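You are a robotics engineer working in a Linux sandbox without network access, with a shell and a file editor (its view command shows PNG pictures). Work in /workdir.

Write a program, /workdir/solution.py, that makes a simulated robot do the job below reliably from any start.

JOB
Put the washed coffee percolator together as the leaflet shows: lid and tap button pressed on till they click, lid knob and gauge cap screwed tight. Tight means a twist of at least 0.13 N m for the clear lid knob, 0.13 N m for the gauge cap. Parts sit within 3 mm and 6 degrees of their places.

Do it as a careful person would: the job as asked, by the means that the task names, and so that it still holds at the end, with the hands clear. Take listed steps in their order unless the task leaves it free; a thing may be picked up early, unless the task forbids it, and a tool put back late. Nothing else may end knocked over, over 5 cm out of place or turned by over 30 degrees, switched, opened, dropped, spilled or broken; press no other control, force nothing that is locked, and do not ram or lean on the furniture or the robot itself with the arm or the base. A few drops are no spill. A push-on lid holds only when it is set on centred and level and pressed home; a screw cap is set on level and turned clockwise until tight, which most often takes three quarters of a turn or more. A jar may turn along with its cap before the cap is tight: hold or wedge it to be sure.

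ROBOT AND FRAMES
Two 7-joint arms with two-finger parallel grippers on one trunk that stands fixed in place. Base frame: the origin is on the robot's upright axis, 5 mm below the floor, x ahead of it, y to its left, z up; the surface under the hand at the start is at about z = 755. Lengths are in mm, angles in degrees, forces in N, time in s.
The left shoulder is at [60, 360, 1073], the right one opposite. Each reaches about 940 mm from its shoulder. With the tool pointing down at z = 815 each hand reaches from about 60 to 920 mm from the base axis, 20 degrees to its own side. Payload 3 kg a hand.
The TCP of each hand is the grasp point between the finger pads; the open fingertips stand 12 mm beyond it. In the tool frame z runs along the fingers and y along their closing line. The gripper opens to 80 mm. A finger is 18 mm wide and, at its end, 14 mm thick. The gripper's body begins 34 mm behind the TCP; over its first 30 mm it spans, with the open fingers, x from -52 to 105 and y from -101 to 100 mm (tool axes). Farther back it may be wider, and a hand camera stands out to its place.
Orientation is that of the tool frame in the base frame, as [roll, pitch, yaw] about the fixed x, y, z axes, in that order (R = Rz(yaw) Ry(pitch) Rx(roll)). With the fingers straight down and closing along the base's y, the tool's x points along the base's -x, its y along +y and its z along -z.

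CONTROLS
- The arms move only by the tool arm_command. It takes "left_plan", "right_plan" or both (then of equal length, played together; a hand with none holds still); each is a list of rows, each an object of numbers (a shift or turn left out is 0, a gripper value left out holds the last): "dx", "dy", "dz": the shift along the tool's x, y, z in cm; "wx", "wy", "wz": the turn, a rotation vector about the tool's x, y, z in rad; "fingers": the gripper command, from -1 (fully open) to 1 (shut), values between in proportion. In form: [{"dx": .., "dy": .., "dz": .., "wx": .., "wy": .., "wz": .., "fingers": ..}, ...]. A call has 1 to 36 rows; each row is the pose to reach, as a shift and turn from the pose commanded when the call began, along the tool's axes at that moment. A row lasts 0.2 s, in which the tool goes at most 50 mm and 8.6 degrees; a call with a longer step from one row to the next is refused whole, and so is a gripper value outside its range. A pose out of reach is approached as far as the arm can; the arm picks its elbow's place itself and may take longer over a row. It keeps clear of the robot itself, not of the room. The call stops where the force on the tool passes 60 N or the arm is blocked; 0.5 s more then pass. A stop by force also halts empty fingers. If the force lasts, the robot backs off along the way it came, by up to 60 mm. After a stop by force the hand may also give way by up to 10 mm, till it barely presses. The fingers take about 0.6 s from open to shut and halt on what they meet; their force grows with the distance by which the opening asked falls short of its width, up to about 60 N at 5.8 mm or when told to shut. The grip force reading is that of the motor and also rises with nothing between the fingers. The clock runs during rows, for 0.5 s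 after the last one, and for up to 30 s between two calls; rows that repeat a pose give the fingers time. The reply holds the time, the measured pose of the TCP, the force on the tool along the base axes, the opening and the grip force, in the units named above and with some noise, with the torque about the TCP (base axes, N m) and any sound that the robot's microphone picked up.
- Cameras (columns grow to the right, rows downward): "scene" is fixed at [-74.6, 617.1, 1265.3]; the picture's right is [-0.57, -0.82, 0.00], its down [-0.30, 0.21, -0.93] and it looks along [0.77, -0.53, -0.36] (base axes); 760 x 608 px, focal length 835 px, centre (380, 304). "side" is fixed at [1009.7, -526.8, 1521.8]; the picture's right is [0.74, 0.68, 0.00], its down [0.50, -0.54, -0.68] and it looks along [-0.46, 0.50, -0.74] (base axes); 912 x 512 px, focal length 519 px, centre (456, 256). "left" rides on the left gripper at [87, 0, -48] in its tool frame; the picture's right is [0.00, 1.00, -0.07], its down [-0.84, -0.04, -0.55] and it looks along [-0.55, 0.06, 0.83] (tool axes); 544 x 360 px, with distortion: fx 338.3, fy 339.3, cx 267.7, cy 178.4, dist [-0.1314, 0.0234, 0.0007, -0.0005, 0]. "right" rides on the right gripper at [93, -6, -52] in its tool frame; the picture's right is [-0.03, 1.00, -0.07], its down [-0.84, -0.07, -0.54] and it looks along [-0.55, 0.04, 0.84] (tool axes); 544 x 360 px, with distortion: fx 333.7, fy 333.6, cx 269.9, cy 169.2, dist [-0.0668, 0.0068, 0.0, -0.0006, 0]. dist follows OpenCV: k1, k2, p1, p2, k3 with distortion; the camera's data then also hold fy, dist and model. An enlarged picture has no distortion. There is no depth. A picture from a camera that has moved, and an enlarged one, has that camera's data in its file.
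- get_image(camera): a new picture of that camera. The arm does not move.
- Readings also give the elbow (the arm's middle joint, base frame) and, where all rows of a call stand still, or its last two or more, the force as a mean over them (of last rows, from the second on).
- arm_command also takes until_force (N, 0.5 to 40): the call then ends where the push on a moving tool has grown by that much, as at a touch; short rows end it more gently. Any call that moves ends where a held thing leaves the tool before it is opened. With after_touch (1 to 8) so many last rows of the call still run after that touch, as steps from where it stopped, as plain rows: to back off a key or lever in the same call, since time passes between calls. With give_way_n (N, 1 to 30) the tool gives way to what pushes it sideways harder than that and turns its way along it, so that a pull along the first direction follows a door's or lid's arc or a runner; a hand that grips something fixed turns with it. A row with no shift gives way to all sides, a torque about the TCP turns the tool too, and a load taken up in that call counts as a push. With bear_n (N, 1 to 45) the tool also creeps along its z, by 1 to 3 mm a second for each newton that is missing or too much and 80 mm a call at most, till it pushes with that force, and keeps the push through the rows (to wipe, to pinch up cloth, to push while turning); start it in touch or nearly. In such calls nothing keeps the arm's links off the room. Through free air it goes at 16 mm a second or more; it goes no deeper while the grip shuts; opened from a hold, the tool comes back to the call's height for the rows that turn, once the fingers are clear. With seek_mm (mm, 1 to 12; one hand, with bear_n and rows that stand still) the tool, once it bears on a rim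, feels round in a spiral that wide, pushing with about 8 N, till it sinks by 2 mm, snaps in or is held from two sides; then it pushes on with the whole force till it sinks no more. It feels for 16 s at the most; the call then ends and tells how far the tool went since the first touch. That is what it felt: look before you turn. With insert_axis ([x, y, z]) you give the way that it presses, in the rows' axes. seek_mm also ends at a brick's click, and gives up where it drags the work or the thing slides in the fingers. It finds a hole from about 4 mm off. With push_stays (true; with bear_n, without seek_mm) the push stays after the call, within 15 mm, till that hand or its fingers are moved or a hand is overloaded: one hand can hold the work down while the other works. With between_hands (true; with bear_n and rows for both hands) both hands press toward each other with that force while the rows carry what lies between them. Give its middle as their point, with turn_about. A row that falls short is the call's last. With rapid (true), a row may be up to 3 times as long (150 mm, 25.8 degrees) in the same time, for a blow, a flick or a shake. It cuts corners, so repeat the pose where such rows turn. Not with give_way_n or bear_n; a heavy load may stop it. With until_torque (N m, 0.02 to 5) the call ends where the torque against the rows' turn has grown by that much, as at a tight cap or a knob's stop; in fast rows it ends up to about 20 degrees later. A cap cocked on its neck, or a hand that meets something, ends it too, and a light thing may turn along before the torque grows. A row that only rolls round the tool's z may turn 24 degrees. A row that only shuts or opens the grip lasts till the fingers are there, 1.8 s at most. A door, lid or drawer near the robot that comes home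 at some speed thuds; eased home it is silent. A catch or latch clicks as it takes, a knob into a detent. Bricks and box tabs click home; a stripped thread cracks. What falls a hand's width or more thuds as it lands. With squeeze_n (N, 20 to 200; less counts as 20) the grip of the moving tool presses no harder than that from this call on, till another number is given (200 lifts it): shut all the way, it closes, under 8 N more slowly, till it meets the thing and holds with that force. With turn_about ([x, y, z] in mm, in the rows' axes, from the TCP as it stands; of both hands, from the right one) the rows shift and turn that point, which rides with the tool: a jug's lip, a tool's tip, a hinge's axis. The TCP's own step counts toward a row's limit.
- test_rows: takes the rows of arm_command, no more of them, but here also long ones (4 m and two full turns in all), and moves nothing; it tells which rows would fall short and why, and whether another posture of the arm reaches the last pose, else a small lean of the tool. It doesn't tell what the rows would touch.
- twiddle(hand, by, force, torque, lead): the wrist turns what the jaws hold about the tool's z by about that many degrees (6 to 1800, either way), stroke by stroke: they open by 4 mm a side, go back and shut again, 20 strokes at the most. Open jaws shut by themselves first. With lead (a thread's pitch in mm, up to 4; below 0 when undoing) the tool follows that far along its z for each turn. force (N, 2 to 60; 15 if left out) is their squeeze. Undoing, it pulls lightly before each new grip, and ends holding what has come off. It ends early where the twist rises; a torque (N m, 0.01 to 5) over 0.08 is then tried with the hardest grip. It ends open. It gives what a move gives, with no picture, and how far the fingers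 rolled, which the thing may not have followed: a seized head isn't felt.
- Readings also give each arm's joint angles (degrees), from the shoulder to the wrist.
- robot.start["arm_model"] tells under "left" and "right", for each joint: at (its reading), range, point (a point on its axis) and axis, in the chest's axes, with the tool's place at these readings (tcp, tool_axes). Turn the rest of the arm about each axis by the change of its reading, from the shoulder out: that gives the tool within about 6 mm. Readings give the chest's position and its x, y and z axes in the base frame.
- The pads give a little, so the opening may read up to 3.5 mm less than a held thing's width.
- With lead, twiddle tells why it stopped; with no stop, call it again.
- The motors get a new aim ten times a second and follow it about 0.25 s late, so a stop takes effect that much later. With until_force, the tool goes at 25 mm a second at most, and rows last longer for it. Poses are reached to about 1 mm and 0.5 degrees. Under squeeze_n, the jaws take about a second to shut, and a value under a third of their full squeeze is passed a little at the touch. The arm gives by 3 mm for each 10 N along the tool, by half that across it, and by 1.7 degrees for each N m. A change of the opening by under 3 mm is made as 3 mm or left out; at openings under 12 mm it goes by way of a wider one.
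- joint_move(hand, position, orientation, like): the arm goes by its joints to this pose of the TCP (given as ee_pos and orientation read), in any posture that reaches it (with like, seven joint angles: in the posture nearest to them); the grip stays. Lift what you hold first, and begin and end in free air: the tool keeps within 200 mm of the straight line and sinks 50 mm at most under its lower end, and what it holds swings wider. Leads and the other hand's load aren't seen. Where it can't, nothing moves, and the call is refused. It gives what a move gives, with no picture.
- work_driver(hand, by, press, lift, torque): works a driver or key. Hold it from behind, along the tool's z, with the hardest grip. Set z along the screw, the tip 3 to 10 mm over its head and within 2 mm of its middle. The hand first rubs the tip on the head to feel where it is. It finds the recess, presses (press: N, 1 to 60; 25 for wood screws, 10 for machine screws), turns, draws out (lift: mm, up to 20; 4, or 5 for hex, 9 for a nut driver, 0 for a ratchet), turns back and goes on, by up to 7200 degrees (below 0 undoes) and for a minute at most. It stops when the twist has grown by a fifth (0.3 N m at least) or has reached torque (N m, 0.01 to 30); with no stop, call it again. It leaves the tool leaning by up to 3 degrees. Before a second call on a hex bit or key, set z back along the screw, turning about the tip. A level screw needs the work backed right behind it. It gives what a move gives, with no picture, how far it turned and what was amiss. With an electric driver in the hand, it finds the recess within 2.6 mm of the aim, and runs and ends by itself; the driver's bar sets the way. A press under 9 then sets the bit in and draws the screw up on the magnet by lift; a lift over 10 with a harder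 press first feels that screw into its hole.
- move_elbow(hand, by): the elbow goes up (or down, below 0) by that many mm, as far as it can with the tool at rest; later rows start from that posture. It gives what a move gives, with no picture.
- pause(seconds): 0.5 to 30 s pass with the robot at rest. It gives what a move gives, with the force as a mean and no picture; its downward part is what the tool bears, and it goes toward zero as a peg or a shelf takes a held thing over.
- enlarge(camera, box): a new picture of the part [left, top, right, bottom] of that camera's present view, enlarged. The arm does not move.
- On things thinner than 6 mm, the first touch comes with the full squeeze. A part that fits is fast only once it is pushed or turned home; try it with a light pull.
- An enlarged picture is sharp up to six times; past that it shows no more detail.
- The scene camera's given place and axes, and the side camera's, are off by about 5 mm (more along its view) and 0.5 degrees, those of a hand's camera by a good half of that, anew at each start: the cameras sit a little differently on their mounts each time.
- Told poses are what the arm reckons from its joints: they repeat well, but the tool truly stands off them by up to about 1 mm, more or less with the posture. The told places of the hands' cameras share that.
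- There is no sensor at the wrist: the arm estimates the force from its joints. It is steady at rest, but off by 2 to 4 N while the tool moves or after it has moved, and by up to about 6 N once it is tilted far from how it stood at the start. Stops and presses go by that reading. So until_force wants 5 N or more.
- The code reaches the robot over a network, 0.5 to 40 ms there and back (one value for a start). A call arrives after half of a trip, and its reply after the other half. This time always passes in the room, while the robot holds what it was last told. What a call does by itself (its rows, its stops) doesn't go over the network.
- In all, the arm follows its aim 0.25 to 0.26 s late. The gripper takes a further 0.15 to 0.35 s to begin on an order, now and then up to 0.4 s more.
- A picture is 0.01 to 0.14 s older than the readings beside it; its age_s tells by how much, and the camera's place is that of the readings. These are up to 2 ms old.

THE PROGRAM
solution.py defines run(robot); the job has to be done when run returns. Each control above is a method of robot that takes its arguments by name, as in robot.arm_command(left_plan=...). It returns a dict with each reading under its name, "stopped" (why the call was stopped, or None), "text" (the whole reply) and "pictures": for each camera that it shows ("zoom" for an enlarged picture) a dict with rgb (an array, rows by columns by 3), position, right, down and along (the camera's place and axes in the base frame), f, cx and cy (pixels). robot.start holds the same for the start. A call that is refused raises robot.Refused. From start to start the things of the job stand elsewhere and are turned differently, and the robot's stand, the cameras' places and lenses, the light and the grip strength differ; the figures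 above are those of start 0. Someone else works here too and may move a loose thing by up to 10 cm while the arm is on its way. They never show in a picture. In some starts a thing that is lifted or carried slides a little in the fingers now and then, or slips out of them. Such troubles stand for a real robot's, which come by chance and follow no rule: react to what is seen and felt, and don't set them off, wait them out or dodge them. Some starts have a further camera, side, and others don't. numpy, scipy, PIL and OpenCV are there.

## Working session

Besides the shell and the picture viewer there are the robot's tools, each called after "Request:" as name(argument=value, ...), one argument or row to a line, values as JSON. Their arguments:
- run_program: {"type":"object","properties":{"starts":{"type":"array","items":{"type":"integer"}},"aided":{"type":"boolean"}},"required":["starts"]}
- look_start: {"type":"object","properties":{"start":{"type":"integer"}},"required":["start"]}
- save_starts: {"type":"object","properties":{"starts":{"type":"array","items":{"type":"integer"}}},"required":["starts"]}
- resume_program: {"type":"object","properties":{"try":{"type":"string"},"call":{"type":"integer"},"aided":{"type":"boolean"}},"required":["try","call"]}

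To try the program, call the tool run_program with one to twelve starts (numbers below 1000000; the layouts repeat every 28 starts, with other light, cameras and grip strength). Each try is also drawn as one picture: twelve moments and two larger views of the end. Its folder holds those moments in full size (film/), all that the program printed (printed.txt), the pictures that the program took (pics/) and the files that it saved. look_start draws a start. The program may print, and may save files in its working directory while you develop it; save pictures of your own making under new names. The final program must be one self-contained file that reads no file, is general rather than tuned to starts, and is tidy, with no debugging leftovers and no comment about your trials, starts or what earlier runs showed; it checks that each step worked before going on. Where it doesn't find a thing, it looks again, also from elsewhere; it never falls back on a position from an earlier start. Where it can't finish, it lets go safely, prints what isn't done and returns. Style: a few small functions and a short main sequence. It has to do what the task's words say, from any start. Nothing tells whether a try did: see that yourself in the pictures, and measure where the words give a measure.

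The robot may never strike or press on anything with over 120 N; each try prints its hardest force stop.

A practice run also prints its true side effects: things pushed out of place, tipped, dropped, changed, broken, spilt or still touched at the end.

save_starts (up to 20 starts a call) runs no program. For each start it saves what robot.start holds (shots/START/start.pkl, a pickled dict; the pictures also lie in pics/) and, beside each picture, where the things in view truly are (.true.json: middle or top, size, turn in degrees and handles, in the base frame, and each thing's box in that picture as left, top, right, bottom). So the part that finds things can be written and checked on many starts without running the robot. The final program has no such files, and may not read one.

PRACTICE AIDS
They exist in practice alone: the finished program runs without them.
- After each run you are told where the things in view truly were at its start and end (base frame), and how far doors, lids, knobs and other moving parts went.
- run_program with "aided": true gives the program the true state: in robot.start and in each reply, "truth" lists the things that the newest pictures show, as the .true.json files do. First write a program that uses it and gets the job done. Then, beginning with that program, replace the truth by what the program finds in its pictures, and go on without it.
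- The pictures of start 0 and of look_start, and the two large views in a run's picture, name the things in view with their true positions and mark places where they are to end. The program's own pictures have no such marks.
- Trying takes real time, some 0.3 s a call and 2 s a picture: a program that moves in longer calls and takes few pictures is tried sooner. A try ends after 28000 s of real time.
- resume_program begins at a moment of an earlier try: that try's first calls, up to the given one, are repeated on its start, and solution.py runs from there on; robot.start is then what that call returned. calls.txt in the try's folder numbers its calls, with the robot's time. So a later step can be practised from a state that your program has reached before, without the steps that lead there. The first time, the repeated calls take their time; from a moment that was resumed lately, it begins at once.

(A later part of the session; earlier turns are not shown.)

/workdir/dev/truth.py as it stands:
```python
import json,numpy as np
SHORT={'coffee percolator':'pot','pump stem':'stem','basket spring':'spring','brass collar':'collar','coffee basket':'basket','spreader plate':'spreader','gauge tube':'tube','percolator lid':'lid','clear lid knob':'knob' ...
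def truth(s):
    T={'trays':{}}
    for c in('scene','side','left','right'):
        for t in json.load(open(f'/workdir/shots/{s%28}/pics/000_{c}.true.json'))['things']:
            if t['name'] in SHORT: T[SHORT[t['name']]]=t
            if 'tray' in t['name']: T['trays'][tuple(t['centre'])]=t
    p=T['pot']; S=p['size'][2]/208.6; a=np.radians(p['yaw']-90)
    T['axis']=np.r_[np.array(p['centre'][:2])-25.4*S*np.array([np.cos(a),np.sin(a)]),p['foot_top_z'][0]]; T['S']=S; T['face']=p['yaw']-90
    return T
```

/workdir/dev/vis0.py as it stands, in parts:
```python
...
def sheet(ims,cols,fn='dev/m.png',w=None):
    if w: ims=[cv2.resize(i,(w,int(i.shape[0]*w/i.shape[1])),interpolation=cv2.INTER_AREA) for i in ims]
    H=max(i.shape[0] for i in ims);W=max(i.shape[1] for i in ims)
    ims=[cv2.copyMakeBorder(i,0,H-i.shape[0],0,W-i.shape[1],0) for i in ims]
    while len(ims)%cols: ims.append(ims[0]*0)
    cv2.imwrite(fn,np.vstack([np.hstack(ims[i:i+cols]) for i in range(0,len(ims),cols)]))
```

Request:
resume_program(
  try="011_start11",
  call=207,
  aided=true,
)

```text
start 11: the program ran to its end; ended at 370 s after 75 calls; force stops 0; side effects: none; picture: runs/012_start11/film.png
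truly, at the start (base frame, mm): coffee percolator middle [553.0, 116.0, 857.0], turned -89.0 degrees; pump stem middle [672.0, 370.0, 840.0], turned 105.0 degrees; basket spring middle [445.0, 337.0, 772.0], turned -139.0 degrees; brass collar middle [525.0, 476.0, 767.0], turned 44.0 degrees; coffee basket middle [542.0, 370.0, 783.0], turned -61.0 degrees; spreader plate middle [669.0, 452.0, 771.0], turned 25.0 degrees; gauge tube middle [657.0, -200.0, 825.0], turned 142.0 degrees; percolator lid middle [710.0, -74.0, 777.0], turned 100.0 degrees; clear lid knob middle [604.0, -112.0, 776.0], turned 175.0 degrees; gauge cap middle [564.0, -212.0, 775.0], turned -80.0 degrees; tap button middle [544.0, -152.0, 772.0], turned -99.0 degrees; green parts tray middle [672.0, -126.0, 769.0], turned -69.0 degrees; green parts tray middle [585.0, 423.0, 764.0], turned -93.0 degrees; coffee percolator leaflet middle [848.0, 161.0, 1044.0], turned -84.0 degrees
truly, at the end (base frame, mm): coffee percolator middle [556.0, 127.0, 857.0], turned -124.0 degrees; coffee basket middle [576.0, 115.0, 916.0], turned -102.0 degrees; spreader plate middle [588.0, 450.0, 771.0], turned 24.0 degrees; gauge tube middle [657.0, -200.0, 825.0], turned 142.0 degrees; percolator lid middle [577.0, 114.0, 966.0], turned 61.0 degrees; clear lid knob middle [577.0, 114.0, 989.0], turned 71.0 degrees; gauge cap middle [564.0, -212.0, 775.0], turned -80.0 degrees; tap button middle [544.0, -152.0, 772.0], turned -99.0 degrees; coffee percolator leaflet middle [848.0, 161.0, 1044.0], turned -84.0 degrees; green parts tray middle [587.0, 425.0, 764.0], turned -94.0 degrees; green parts tray middle [672.0, -126.0, 769.0], turned -69.0 degrees
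regrip t 305.8 [578.4 115.1 994.5] yaw 28.0 F [ 0.4 -0.5  0.4] T [0.11, 0.06, -0.13] w 34.1 37.0 
#28 drag 0 0.2 t 307.5 [578.2 115.1 994.5] yaw 23.6 F [ 1.6 -0.8  0.5] T [0.18, 0.26, -0.06] w 34.1 36.8 ['stopped in row 4 (right hand): the torque grew by the amount asked; th']
    rel 13.0 lid -170.0 pot -103.0 [578.0, 115.0, 966.0] [975.0, 1003.0]
#30 regrip t 310.2 [578.2 115.1 994.5] yaw 23.7 F [ 2.  -0.5  0.4] T [0.16, 0.24, 0.02] w 34.1 37.3 
#31 drag 0 0.25 t 311.5 [578.6 114.6 994.7] yaw 18.1 F [1.3 0.7 0.7] T [-0.05, 0.21, 0.1] w 34.1 37.6 
    rel 12.0 lid -169.0 pot -109.0 [578.0, 114.0, 966.0] [975.0, 1003.0]
#33 regrip t 313.9 [578.3 114.9 994.9] yaw 17.8 F [1.1 0.2 1.1] T [-0.04, 0.18, 0.11] w 34.1 37.0 
#35 drag 20 0.3 t 317.1 [578.6 116.7 994.7] yaw 12.5 F [ 1.4 -1.5 20. ] T [0.1, 0.23, 0.18] w 34.1 37.1 
    rel 11.0 lid -170.0 pot -112.0 [578.0, 116.0, 966.0] [975.0, 1003.0]
#38 regrip t 321.4 [578.3 115.4 992.9] yaw 11.8 F [ 1.  -0.9  0.1] T [0.23, 0.05, -0.21] w 34.3 37.1 
#40 drag 20 0.45 t 324.0 [579.1 116.4 993.1] yaw 8.7 F [2.2 0.1 1.2] T [-0.08, 0.19, 0.05] w 34.3 37.4 ['stopped in row 3 (right hand): the torque grew by the amount asked; th']
    rel 11.0 lid -171.0 pot -115.0 [579.0, 116.0, 966.0] [975.0, 1003.0]
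#43 regrip t 328.2 [579.  116.4 993.1] yaw 8.7 F [1.3 0.1 0.8] T [-0.07, 0.19, 0.12] w 34.3 36.7 
#45 drag 20 0.6 t 330.6 [580.5 117.8 993. ] yaw 3.4 F [ 2.7  0.  19.3] T [-0.02, 0.3, 0.06] w 34.3 37.0 
    rel 10.0 lid -170.0 pot -120.0 [580.0, 118.0, 966.0] [975.0, 1003.0]
#48 regrip t 334.9 [579.5 116.5 992. ] yaw 3.0 F [1.6 0.3 2. ] T [-0.13, 0.2, -0.18] w 34.3 37.3 
[0.59 0.61]
#60 roll 0.5 t 347.4 [578.8 116.  992.2] yaw -0.5 F [ 0.8 -2.   0.7] T [-0.05, 0.33, -0.12] w 34.3 36.9 ['stopped in row 3 (right hand): the torque grew by the amount asked; th']
    rel 12.0 lid -171.0 pot -122.0 [578.0, 116.0, 966.0] [975.0, 1003.0]
#63 roll 0.8 t 351.4 [579.3 114.9 992.1] yaw -5.5 F [ 1.5 -0.8  0.7] T [-0.01, 0.46, 0.04] w 34.3 37.1 ['stopped in row 4 (right hand): the torque grew by the amount asked; th']
    rel 12.0 lid -172.0 pot -123.0 [578.0, 115.0, 966.0] [975.0, 1003.0]
#66 roll 1.2 t 355.7 [580.2 113.5 992.1] yaw -19.8 F [ 0.  -4.3  1.6] T [0.01, 0.08, 0.36] w 34.6 37.7 
    rel 11.0 lid -174.0 pot -124.0 [576.0, 115.0, 967.0] [975.0, 1003.0]
#69 roll 2 t 361.6 [579.1 113.3 992.3] yaw -34.0 F [-1.2 -5.5  1.6] T [-0.02, 0.34, 0.76] w 34.3 35.5 
    rel 11.0 lid -176.0 pot -124.0 [577.0, 115.0, 967.0] [975.0, 1003.0]
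```

```bash
cd /workdir; head -17 runs/012_start11/printed.txt | cut -c1-230; ls runs/012_start11/pics | tail
```

```text
#3  t 274.6 [577.5 116.2 994.4] yaw -80.0 F [ 0.1 -0.5  0. ] T [0.27, 0.02, 0.05] w 34.6 37.4 
    rel 94.0 lid -170.0 pot -92.0 [578.0, 116.0, 966.0] [976.0, 1004.0]
#7 pre t 283.0 [431.  131.1 877.5] yaw -17.0 F [-0.5  1.4 -0.6] T [-0.03, 0.03, -0.08] w 45.0 0.1 
tap [469.49 119.72 756.79] [469.62 119.97 756.64] [0.71 0.64]
#15 hold t 289.8 [469.7 119.4 820.8] yaw -17.0 F [-0.3  0.3  0.6] T [-0.11, -0.31, 0.2] w 22.1 37.0 
    rel 94.0 lid -170.0 pot -92.0 [578.0, 116.0, 966.0] [976.0, 1004.0]
#17 roll 0.3 t 292.7 [578.  115.5 994.6] yaw 19.9 F [ 0.9 -0.4  0.6] T [0.0, 0.23, -0.09] w 34.6 36.8 
    rel 34.0 lid -170.0 pot -92.0 [578.0, 115.0, 966.0] [975.0, 1003.0]
#18 roll 0.3 t 294.1 [578.  115.3 994.5] yaw -2.0 F [ 1.7 -0.7  0.8] T [-0.04, 0.27, -0.04] w 34.6 37.2 ['stopped in row 4 (right hand): the torque grew by the amount asked; th']
    rel 13.0 lid -170.0 pot -92.0 [578.0, 115.0, 966.0] [975.0, 1003.0]
#19 roll 0.3 t 295.2 [578.  115.  994.3] yaw -6.1 F [0.5 0.2 0.8] T [-0.1, 0.31, -0.09] w 34.3 36.8 ['stopped in row 3 (right hand): the torque grew by the amount asked; th']
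    rel 13.0 lid -170.0 pot -93.0 [578.0, 115.0, 966.0] [975.0, 1003.0]
#25 drag 0 0.15 t 303.1 [578.4 115.1 994.5] yaw 28.5 F [ 1.  -0.9  0.2] T [0.12, 0.13, -0.03] w 34.1 36.7 
    rel 12.0 lid -169.0 pot -99.0 [578.0, 115.0, 966.0] [975.0, 1003.0]
#27 regrip t 305.8 [578.4 115.1 994.5] yaw 28.0 F [ 0.4 -0.5  0.4] T [0.11, 0.06, -0.13] w 34.1 37.0 
#28 drag 0 0.2 t 307.5 [578.2 115.1 994.5] yaw 23.6 F [ 1.6 -0.8  0.5] T [0.18, 0.26, -0.06] w 34.1 36.8 ['stopped in row 4 (right hand): the torque grew by the amount asked; th']
    rel 13.0 lid -170.0 pot -103.0 [578.0, 115.0, 966.0] [975.0, 1003.0]
246_right.json
246_right.png
252_zoom.json
252_zoom.png
254_zoom.json
254_zoom.png
298_zoom.json
298_zoom.png
300_zoom.json
300_zoom.png
```

View /workdir/runs/012_start11/film.png

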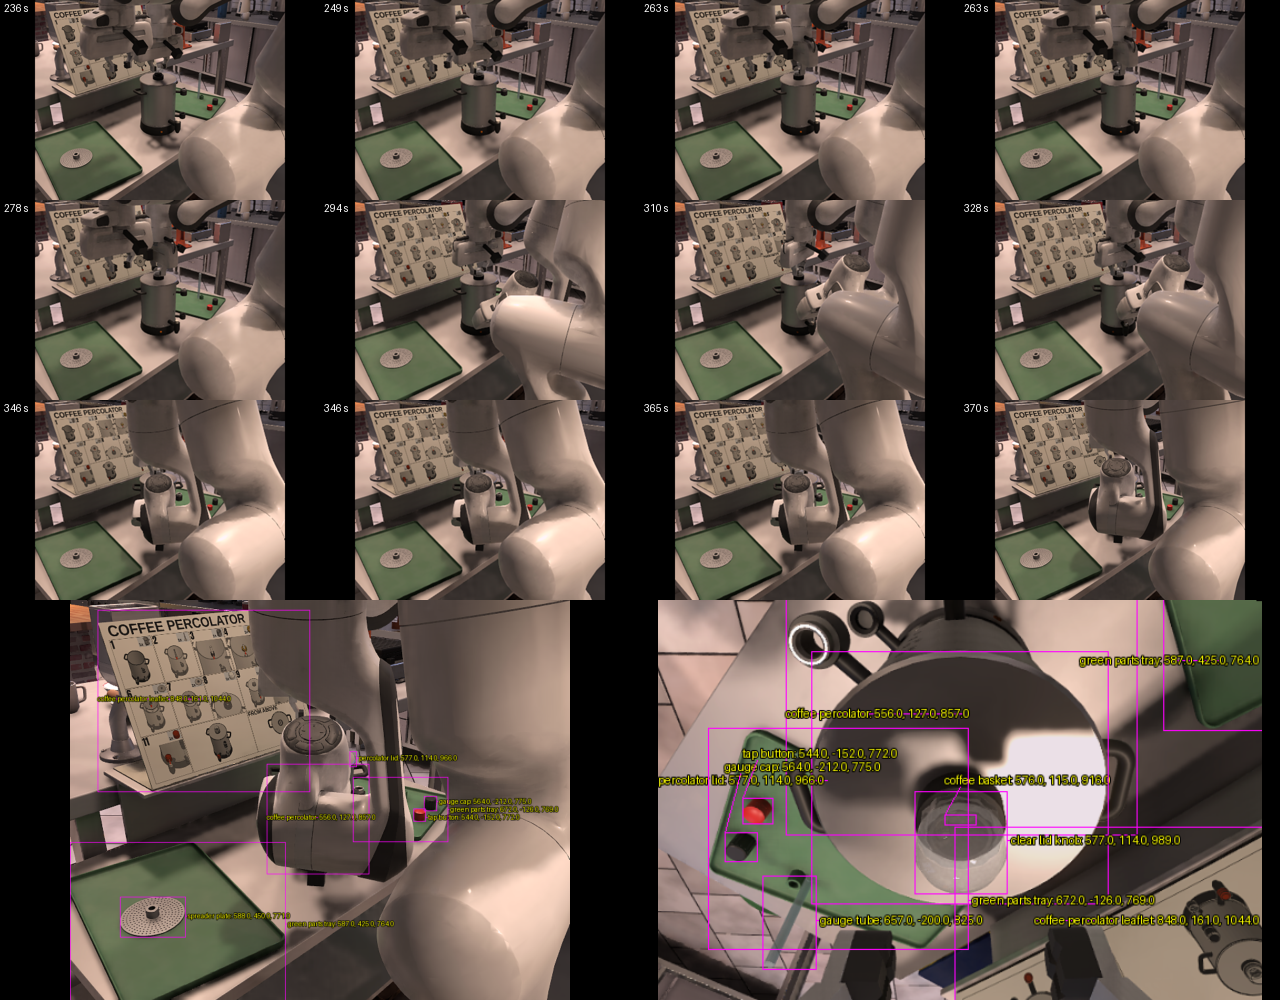

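```bash
cd /workdir; cat > dev/plan0.py <<'E'
import sys; sys.path.insert(0,'dev')
from truth import *
import cv2
from vis0 import sheet
k=.42
def P(p): return (int((650-p[1])*k),int((1020-p[0])*k))
ims=[]
for s in range(28):
    T=truth(s); im=np.full((int(850*k),int(1300*k),3),255,np.uint8)
    def rect(t,col):
        a=np.radians(t['yaw']); u=np.array([np.cos(a),np.sin(a)]); v=np.array([-u[1],u[0]]); c=np.array(t['centre'][:2])
        cv2.polylines(im,[np.array([P(c+i*u*t['size'][0]/2+j*v*t['size'][1]/2) for i,j in[(1,1),(1,-1),(-1,-1),(-1,1)]])],True,col,1,cv2.LINE_AA)
    for t in T['trays'].values(): rect(t,(0,160,0))
    rect(T['leaflet'],(200,0,0))
    for sg in(1,-1): cv2.circle(im,P((60,360*sg)),int(785*k),(210,210,210),1,cv2.LINE_AA)
    c=T['axis'][:2]; cv2.circle(im,P(c),int(74*k),0,1,cv2.LINE_AA)
    for r,a in[(113,0),(97,42.8),(90,90),(90,-90)]:
        a=np.radians(T['face']+a); cv2.circle(im,P(c+r*np.array([np.cos(a),np.sin(a)])),int(12*k),0,1,cv2.LINE_AA)
    for n,r,col in[('stem',19,(255,0,255)),('spring',8,(255,128,0)),('collar',13,(0,180,220)),('basket',50,(90,90,90)),('spreader',52,(160,160,160)),('lid',70,(90,90,90)),('knob',18,(200,200,0)),('tube',6,(255,0,255)),('cap',13,0),('button',12,(0,0,255))]:
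        if n in T: cv2.circle(im,P(T[n]['centre']),int(r*k+.5),col,-1 if r<30 else 1,cv2.LINE_AA)
    cv2.putText(im,'%d  pot %d %d'%(s,*c),(4,16),0,.5,0,1,cv2.LINE_AA); cv2.rectangle(im,(0,0),im.shape[1::-1],0); ims.append(im)
sheet(ims[:15],3,'dev/m0.png'); sheet(ims[15:],3,'dev/m1.png')
E
python3 dev/plan0.py
```

```text
Traceback (most recent call last):
  File "/workdir/dev/plan0.py", line 14, in <module>
    rect(T['leaflet'],(200,0,0))
         ~^^^^^^^^^^^
KeyError: 'leaflet'
```

View /workdir/dev/m0.png

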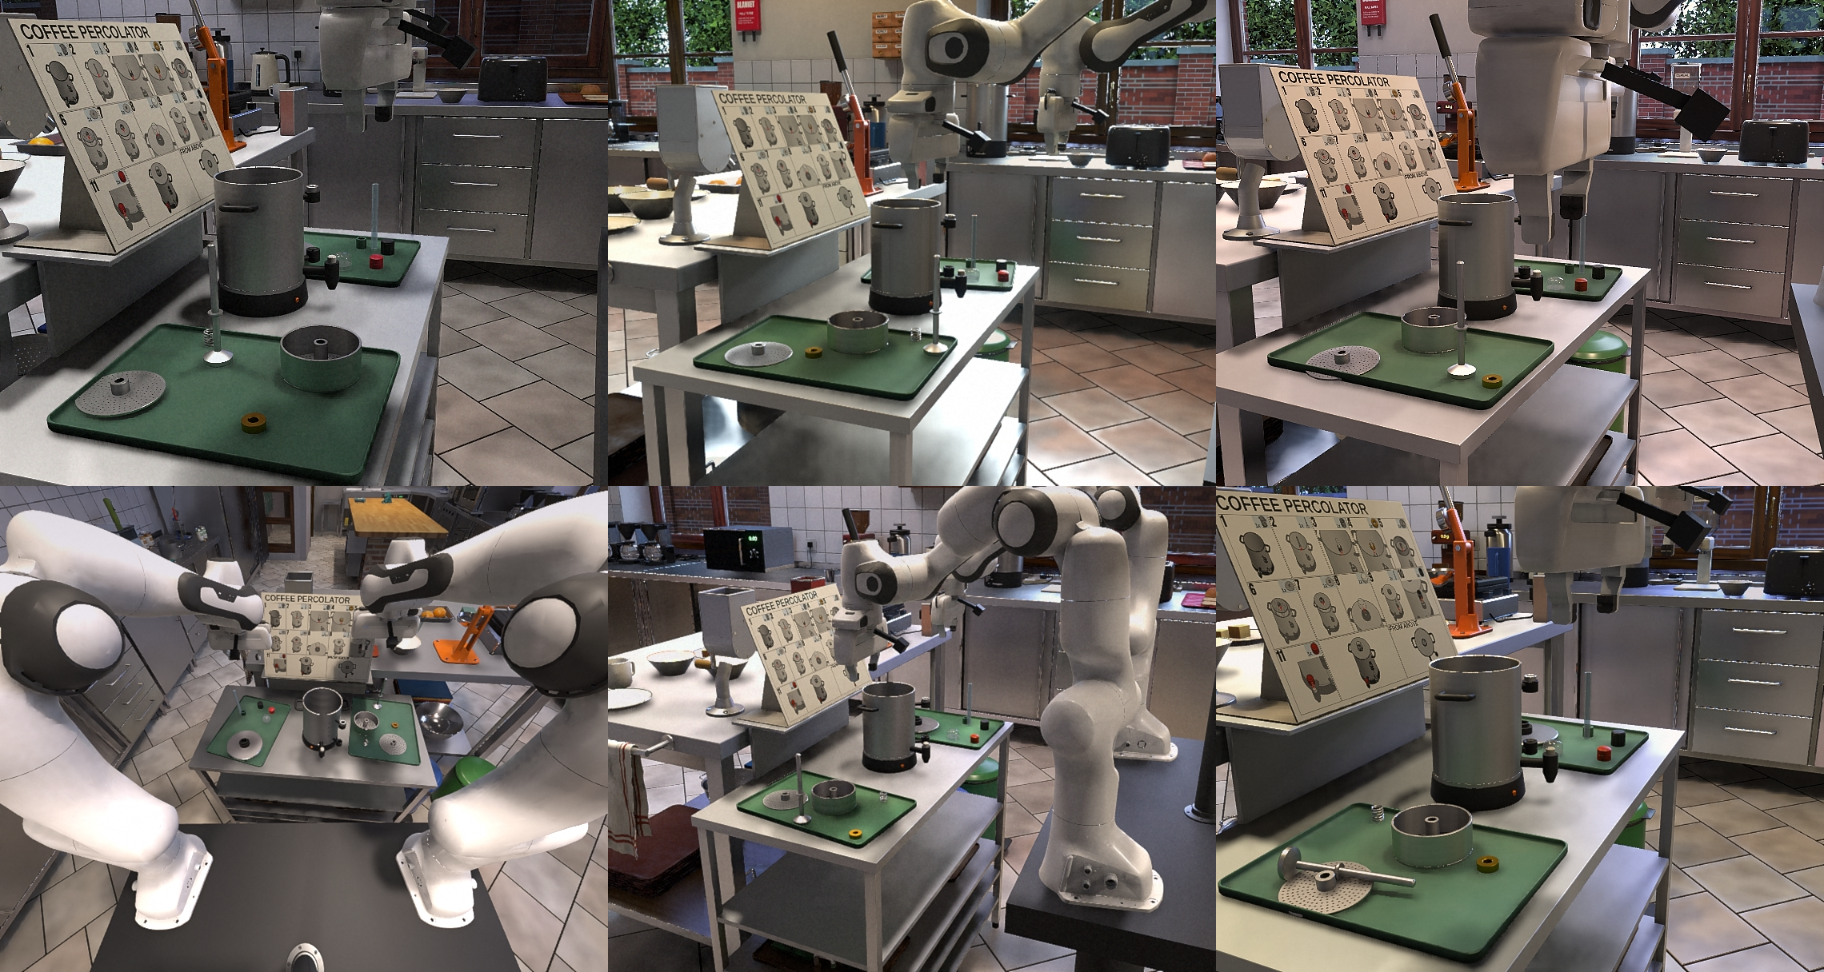

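View /workdir/dev/m1.png

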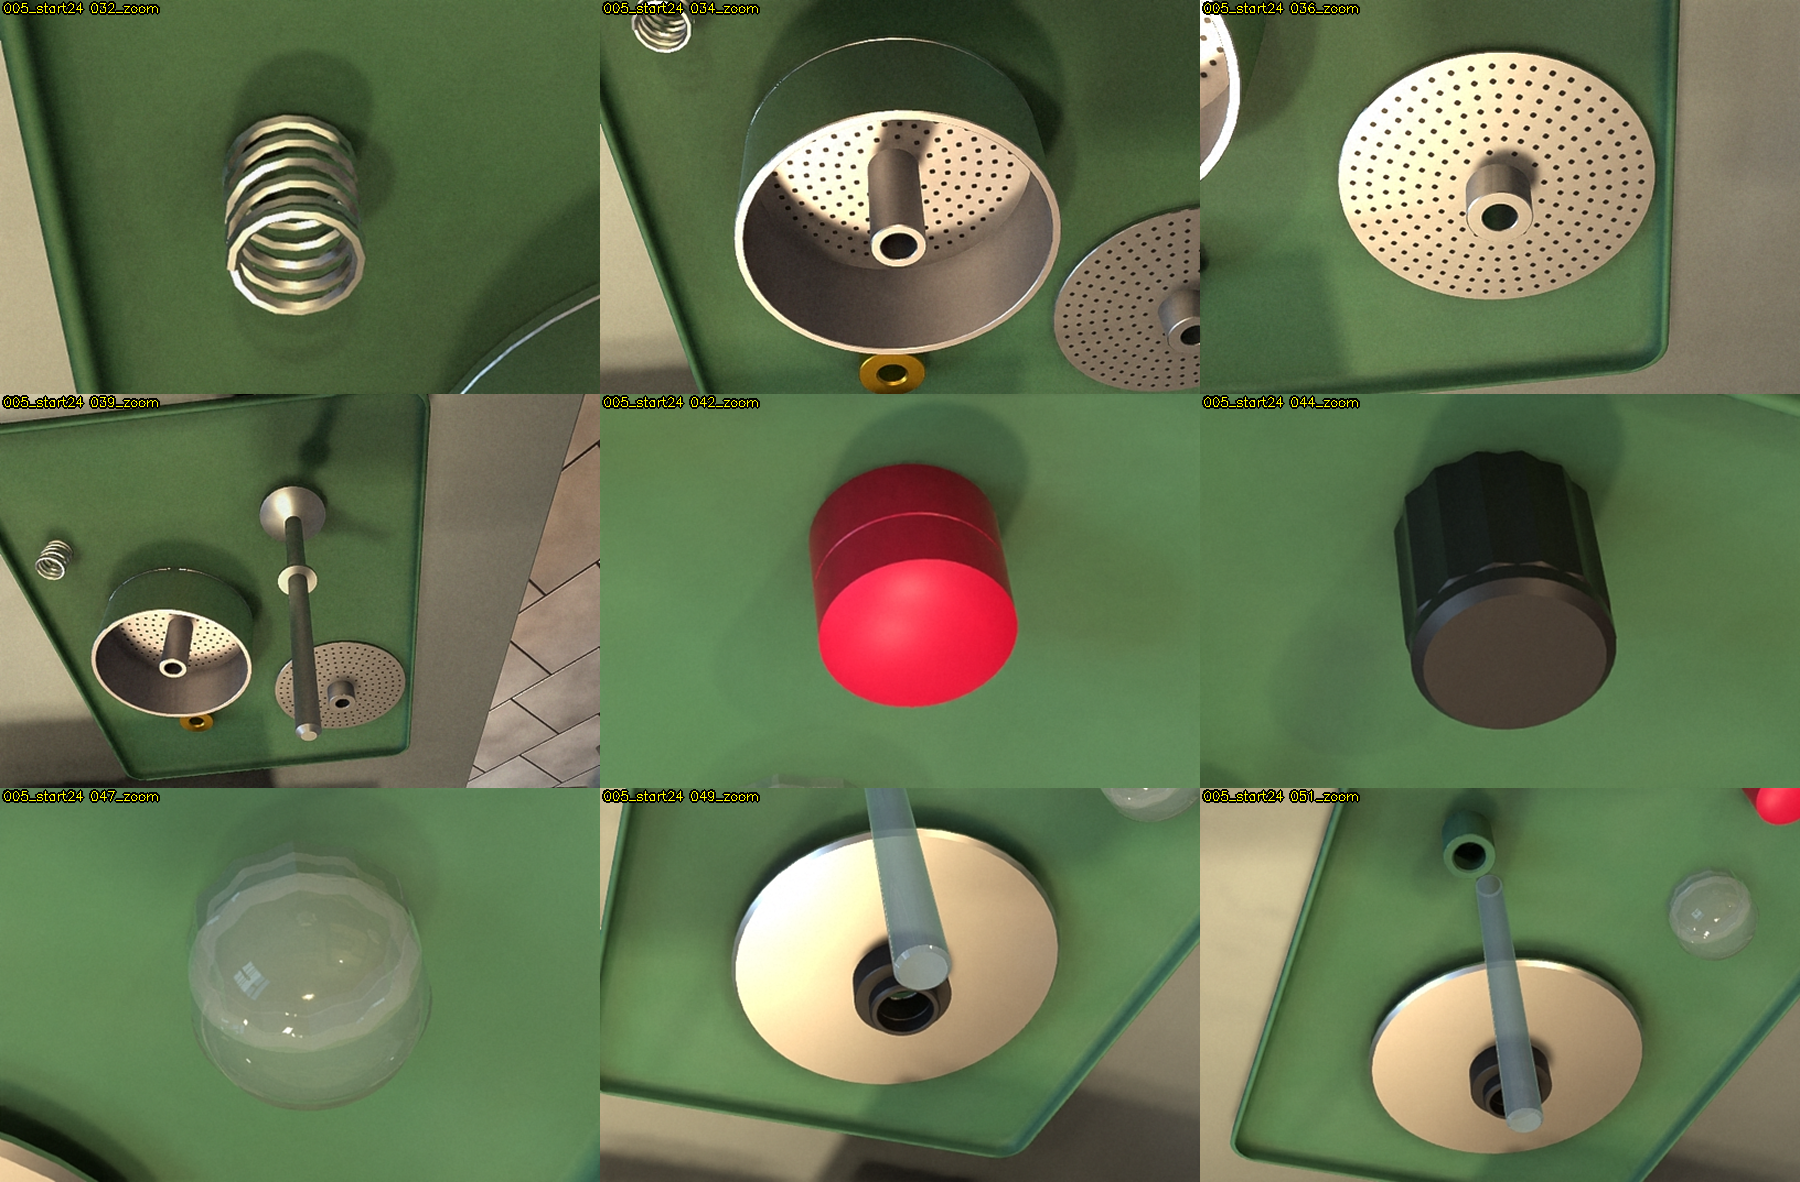

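```bash
cd /workdir; sed -i "s/^    rect(T\['leaflet'\]/    if 'leaflet' in T: rect(T['leaflet']/" dev/plan0.py; python3 dev/plan0.py
```

```text
(no output)
```

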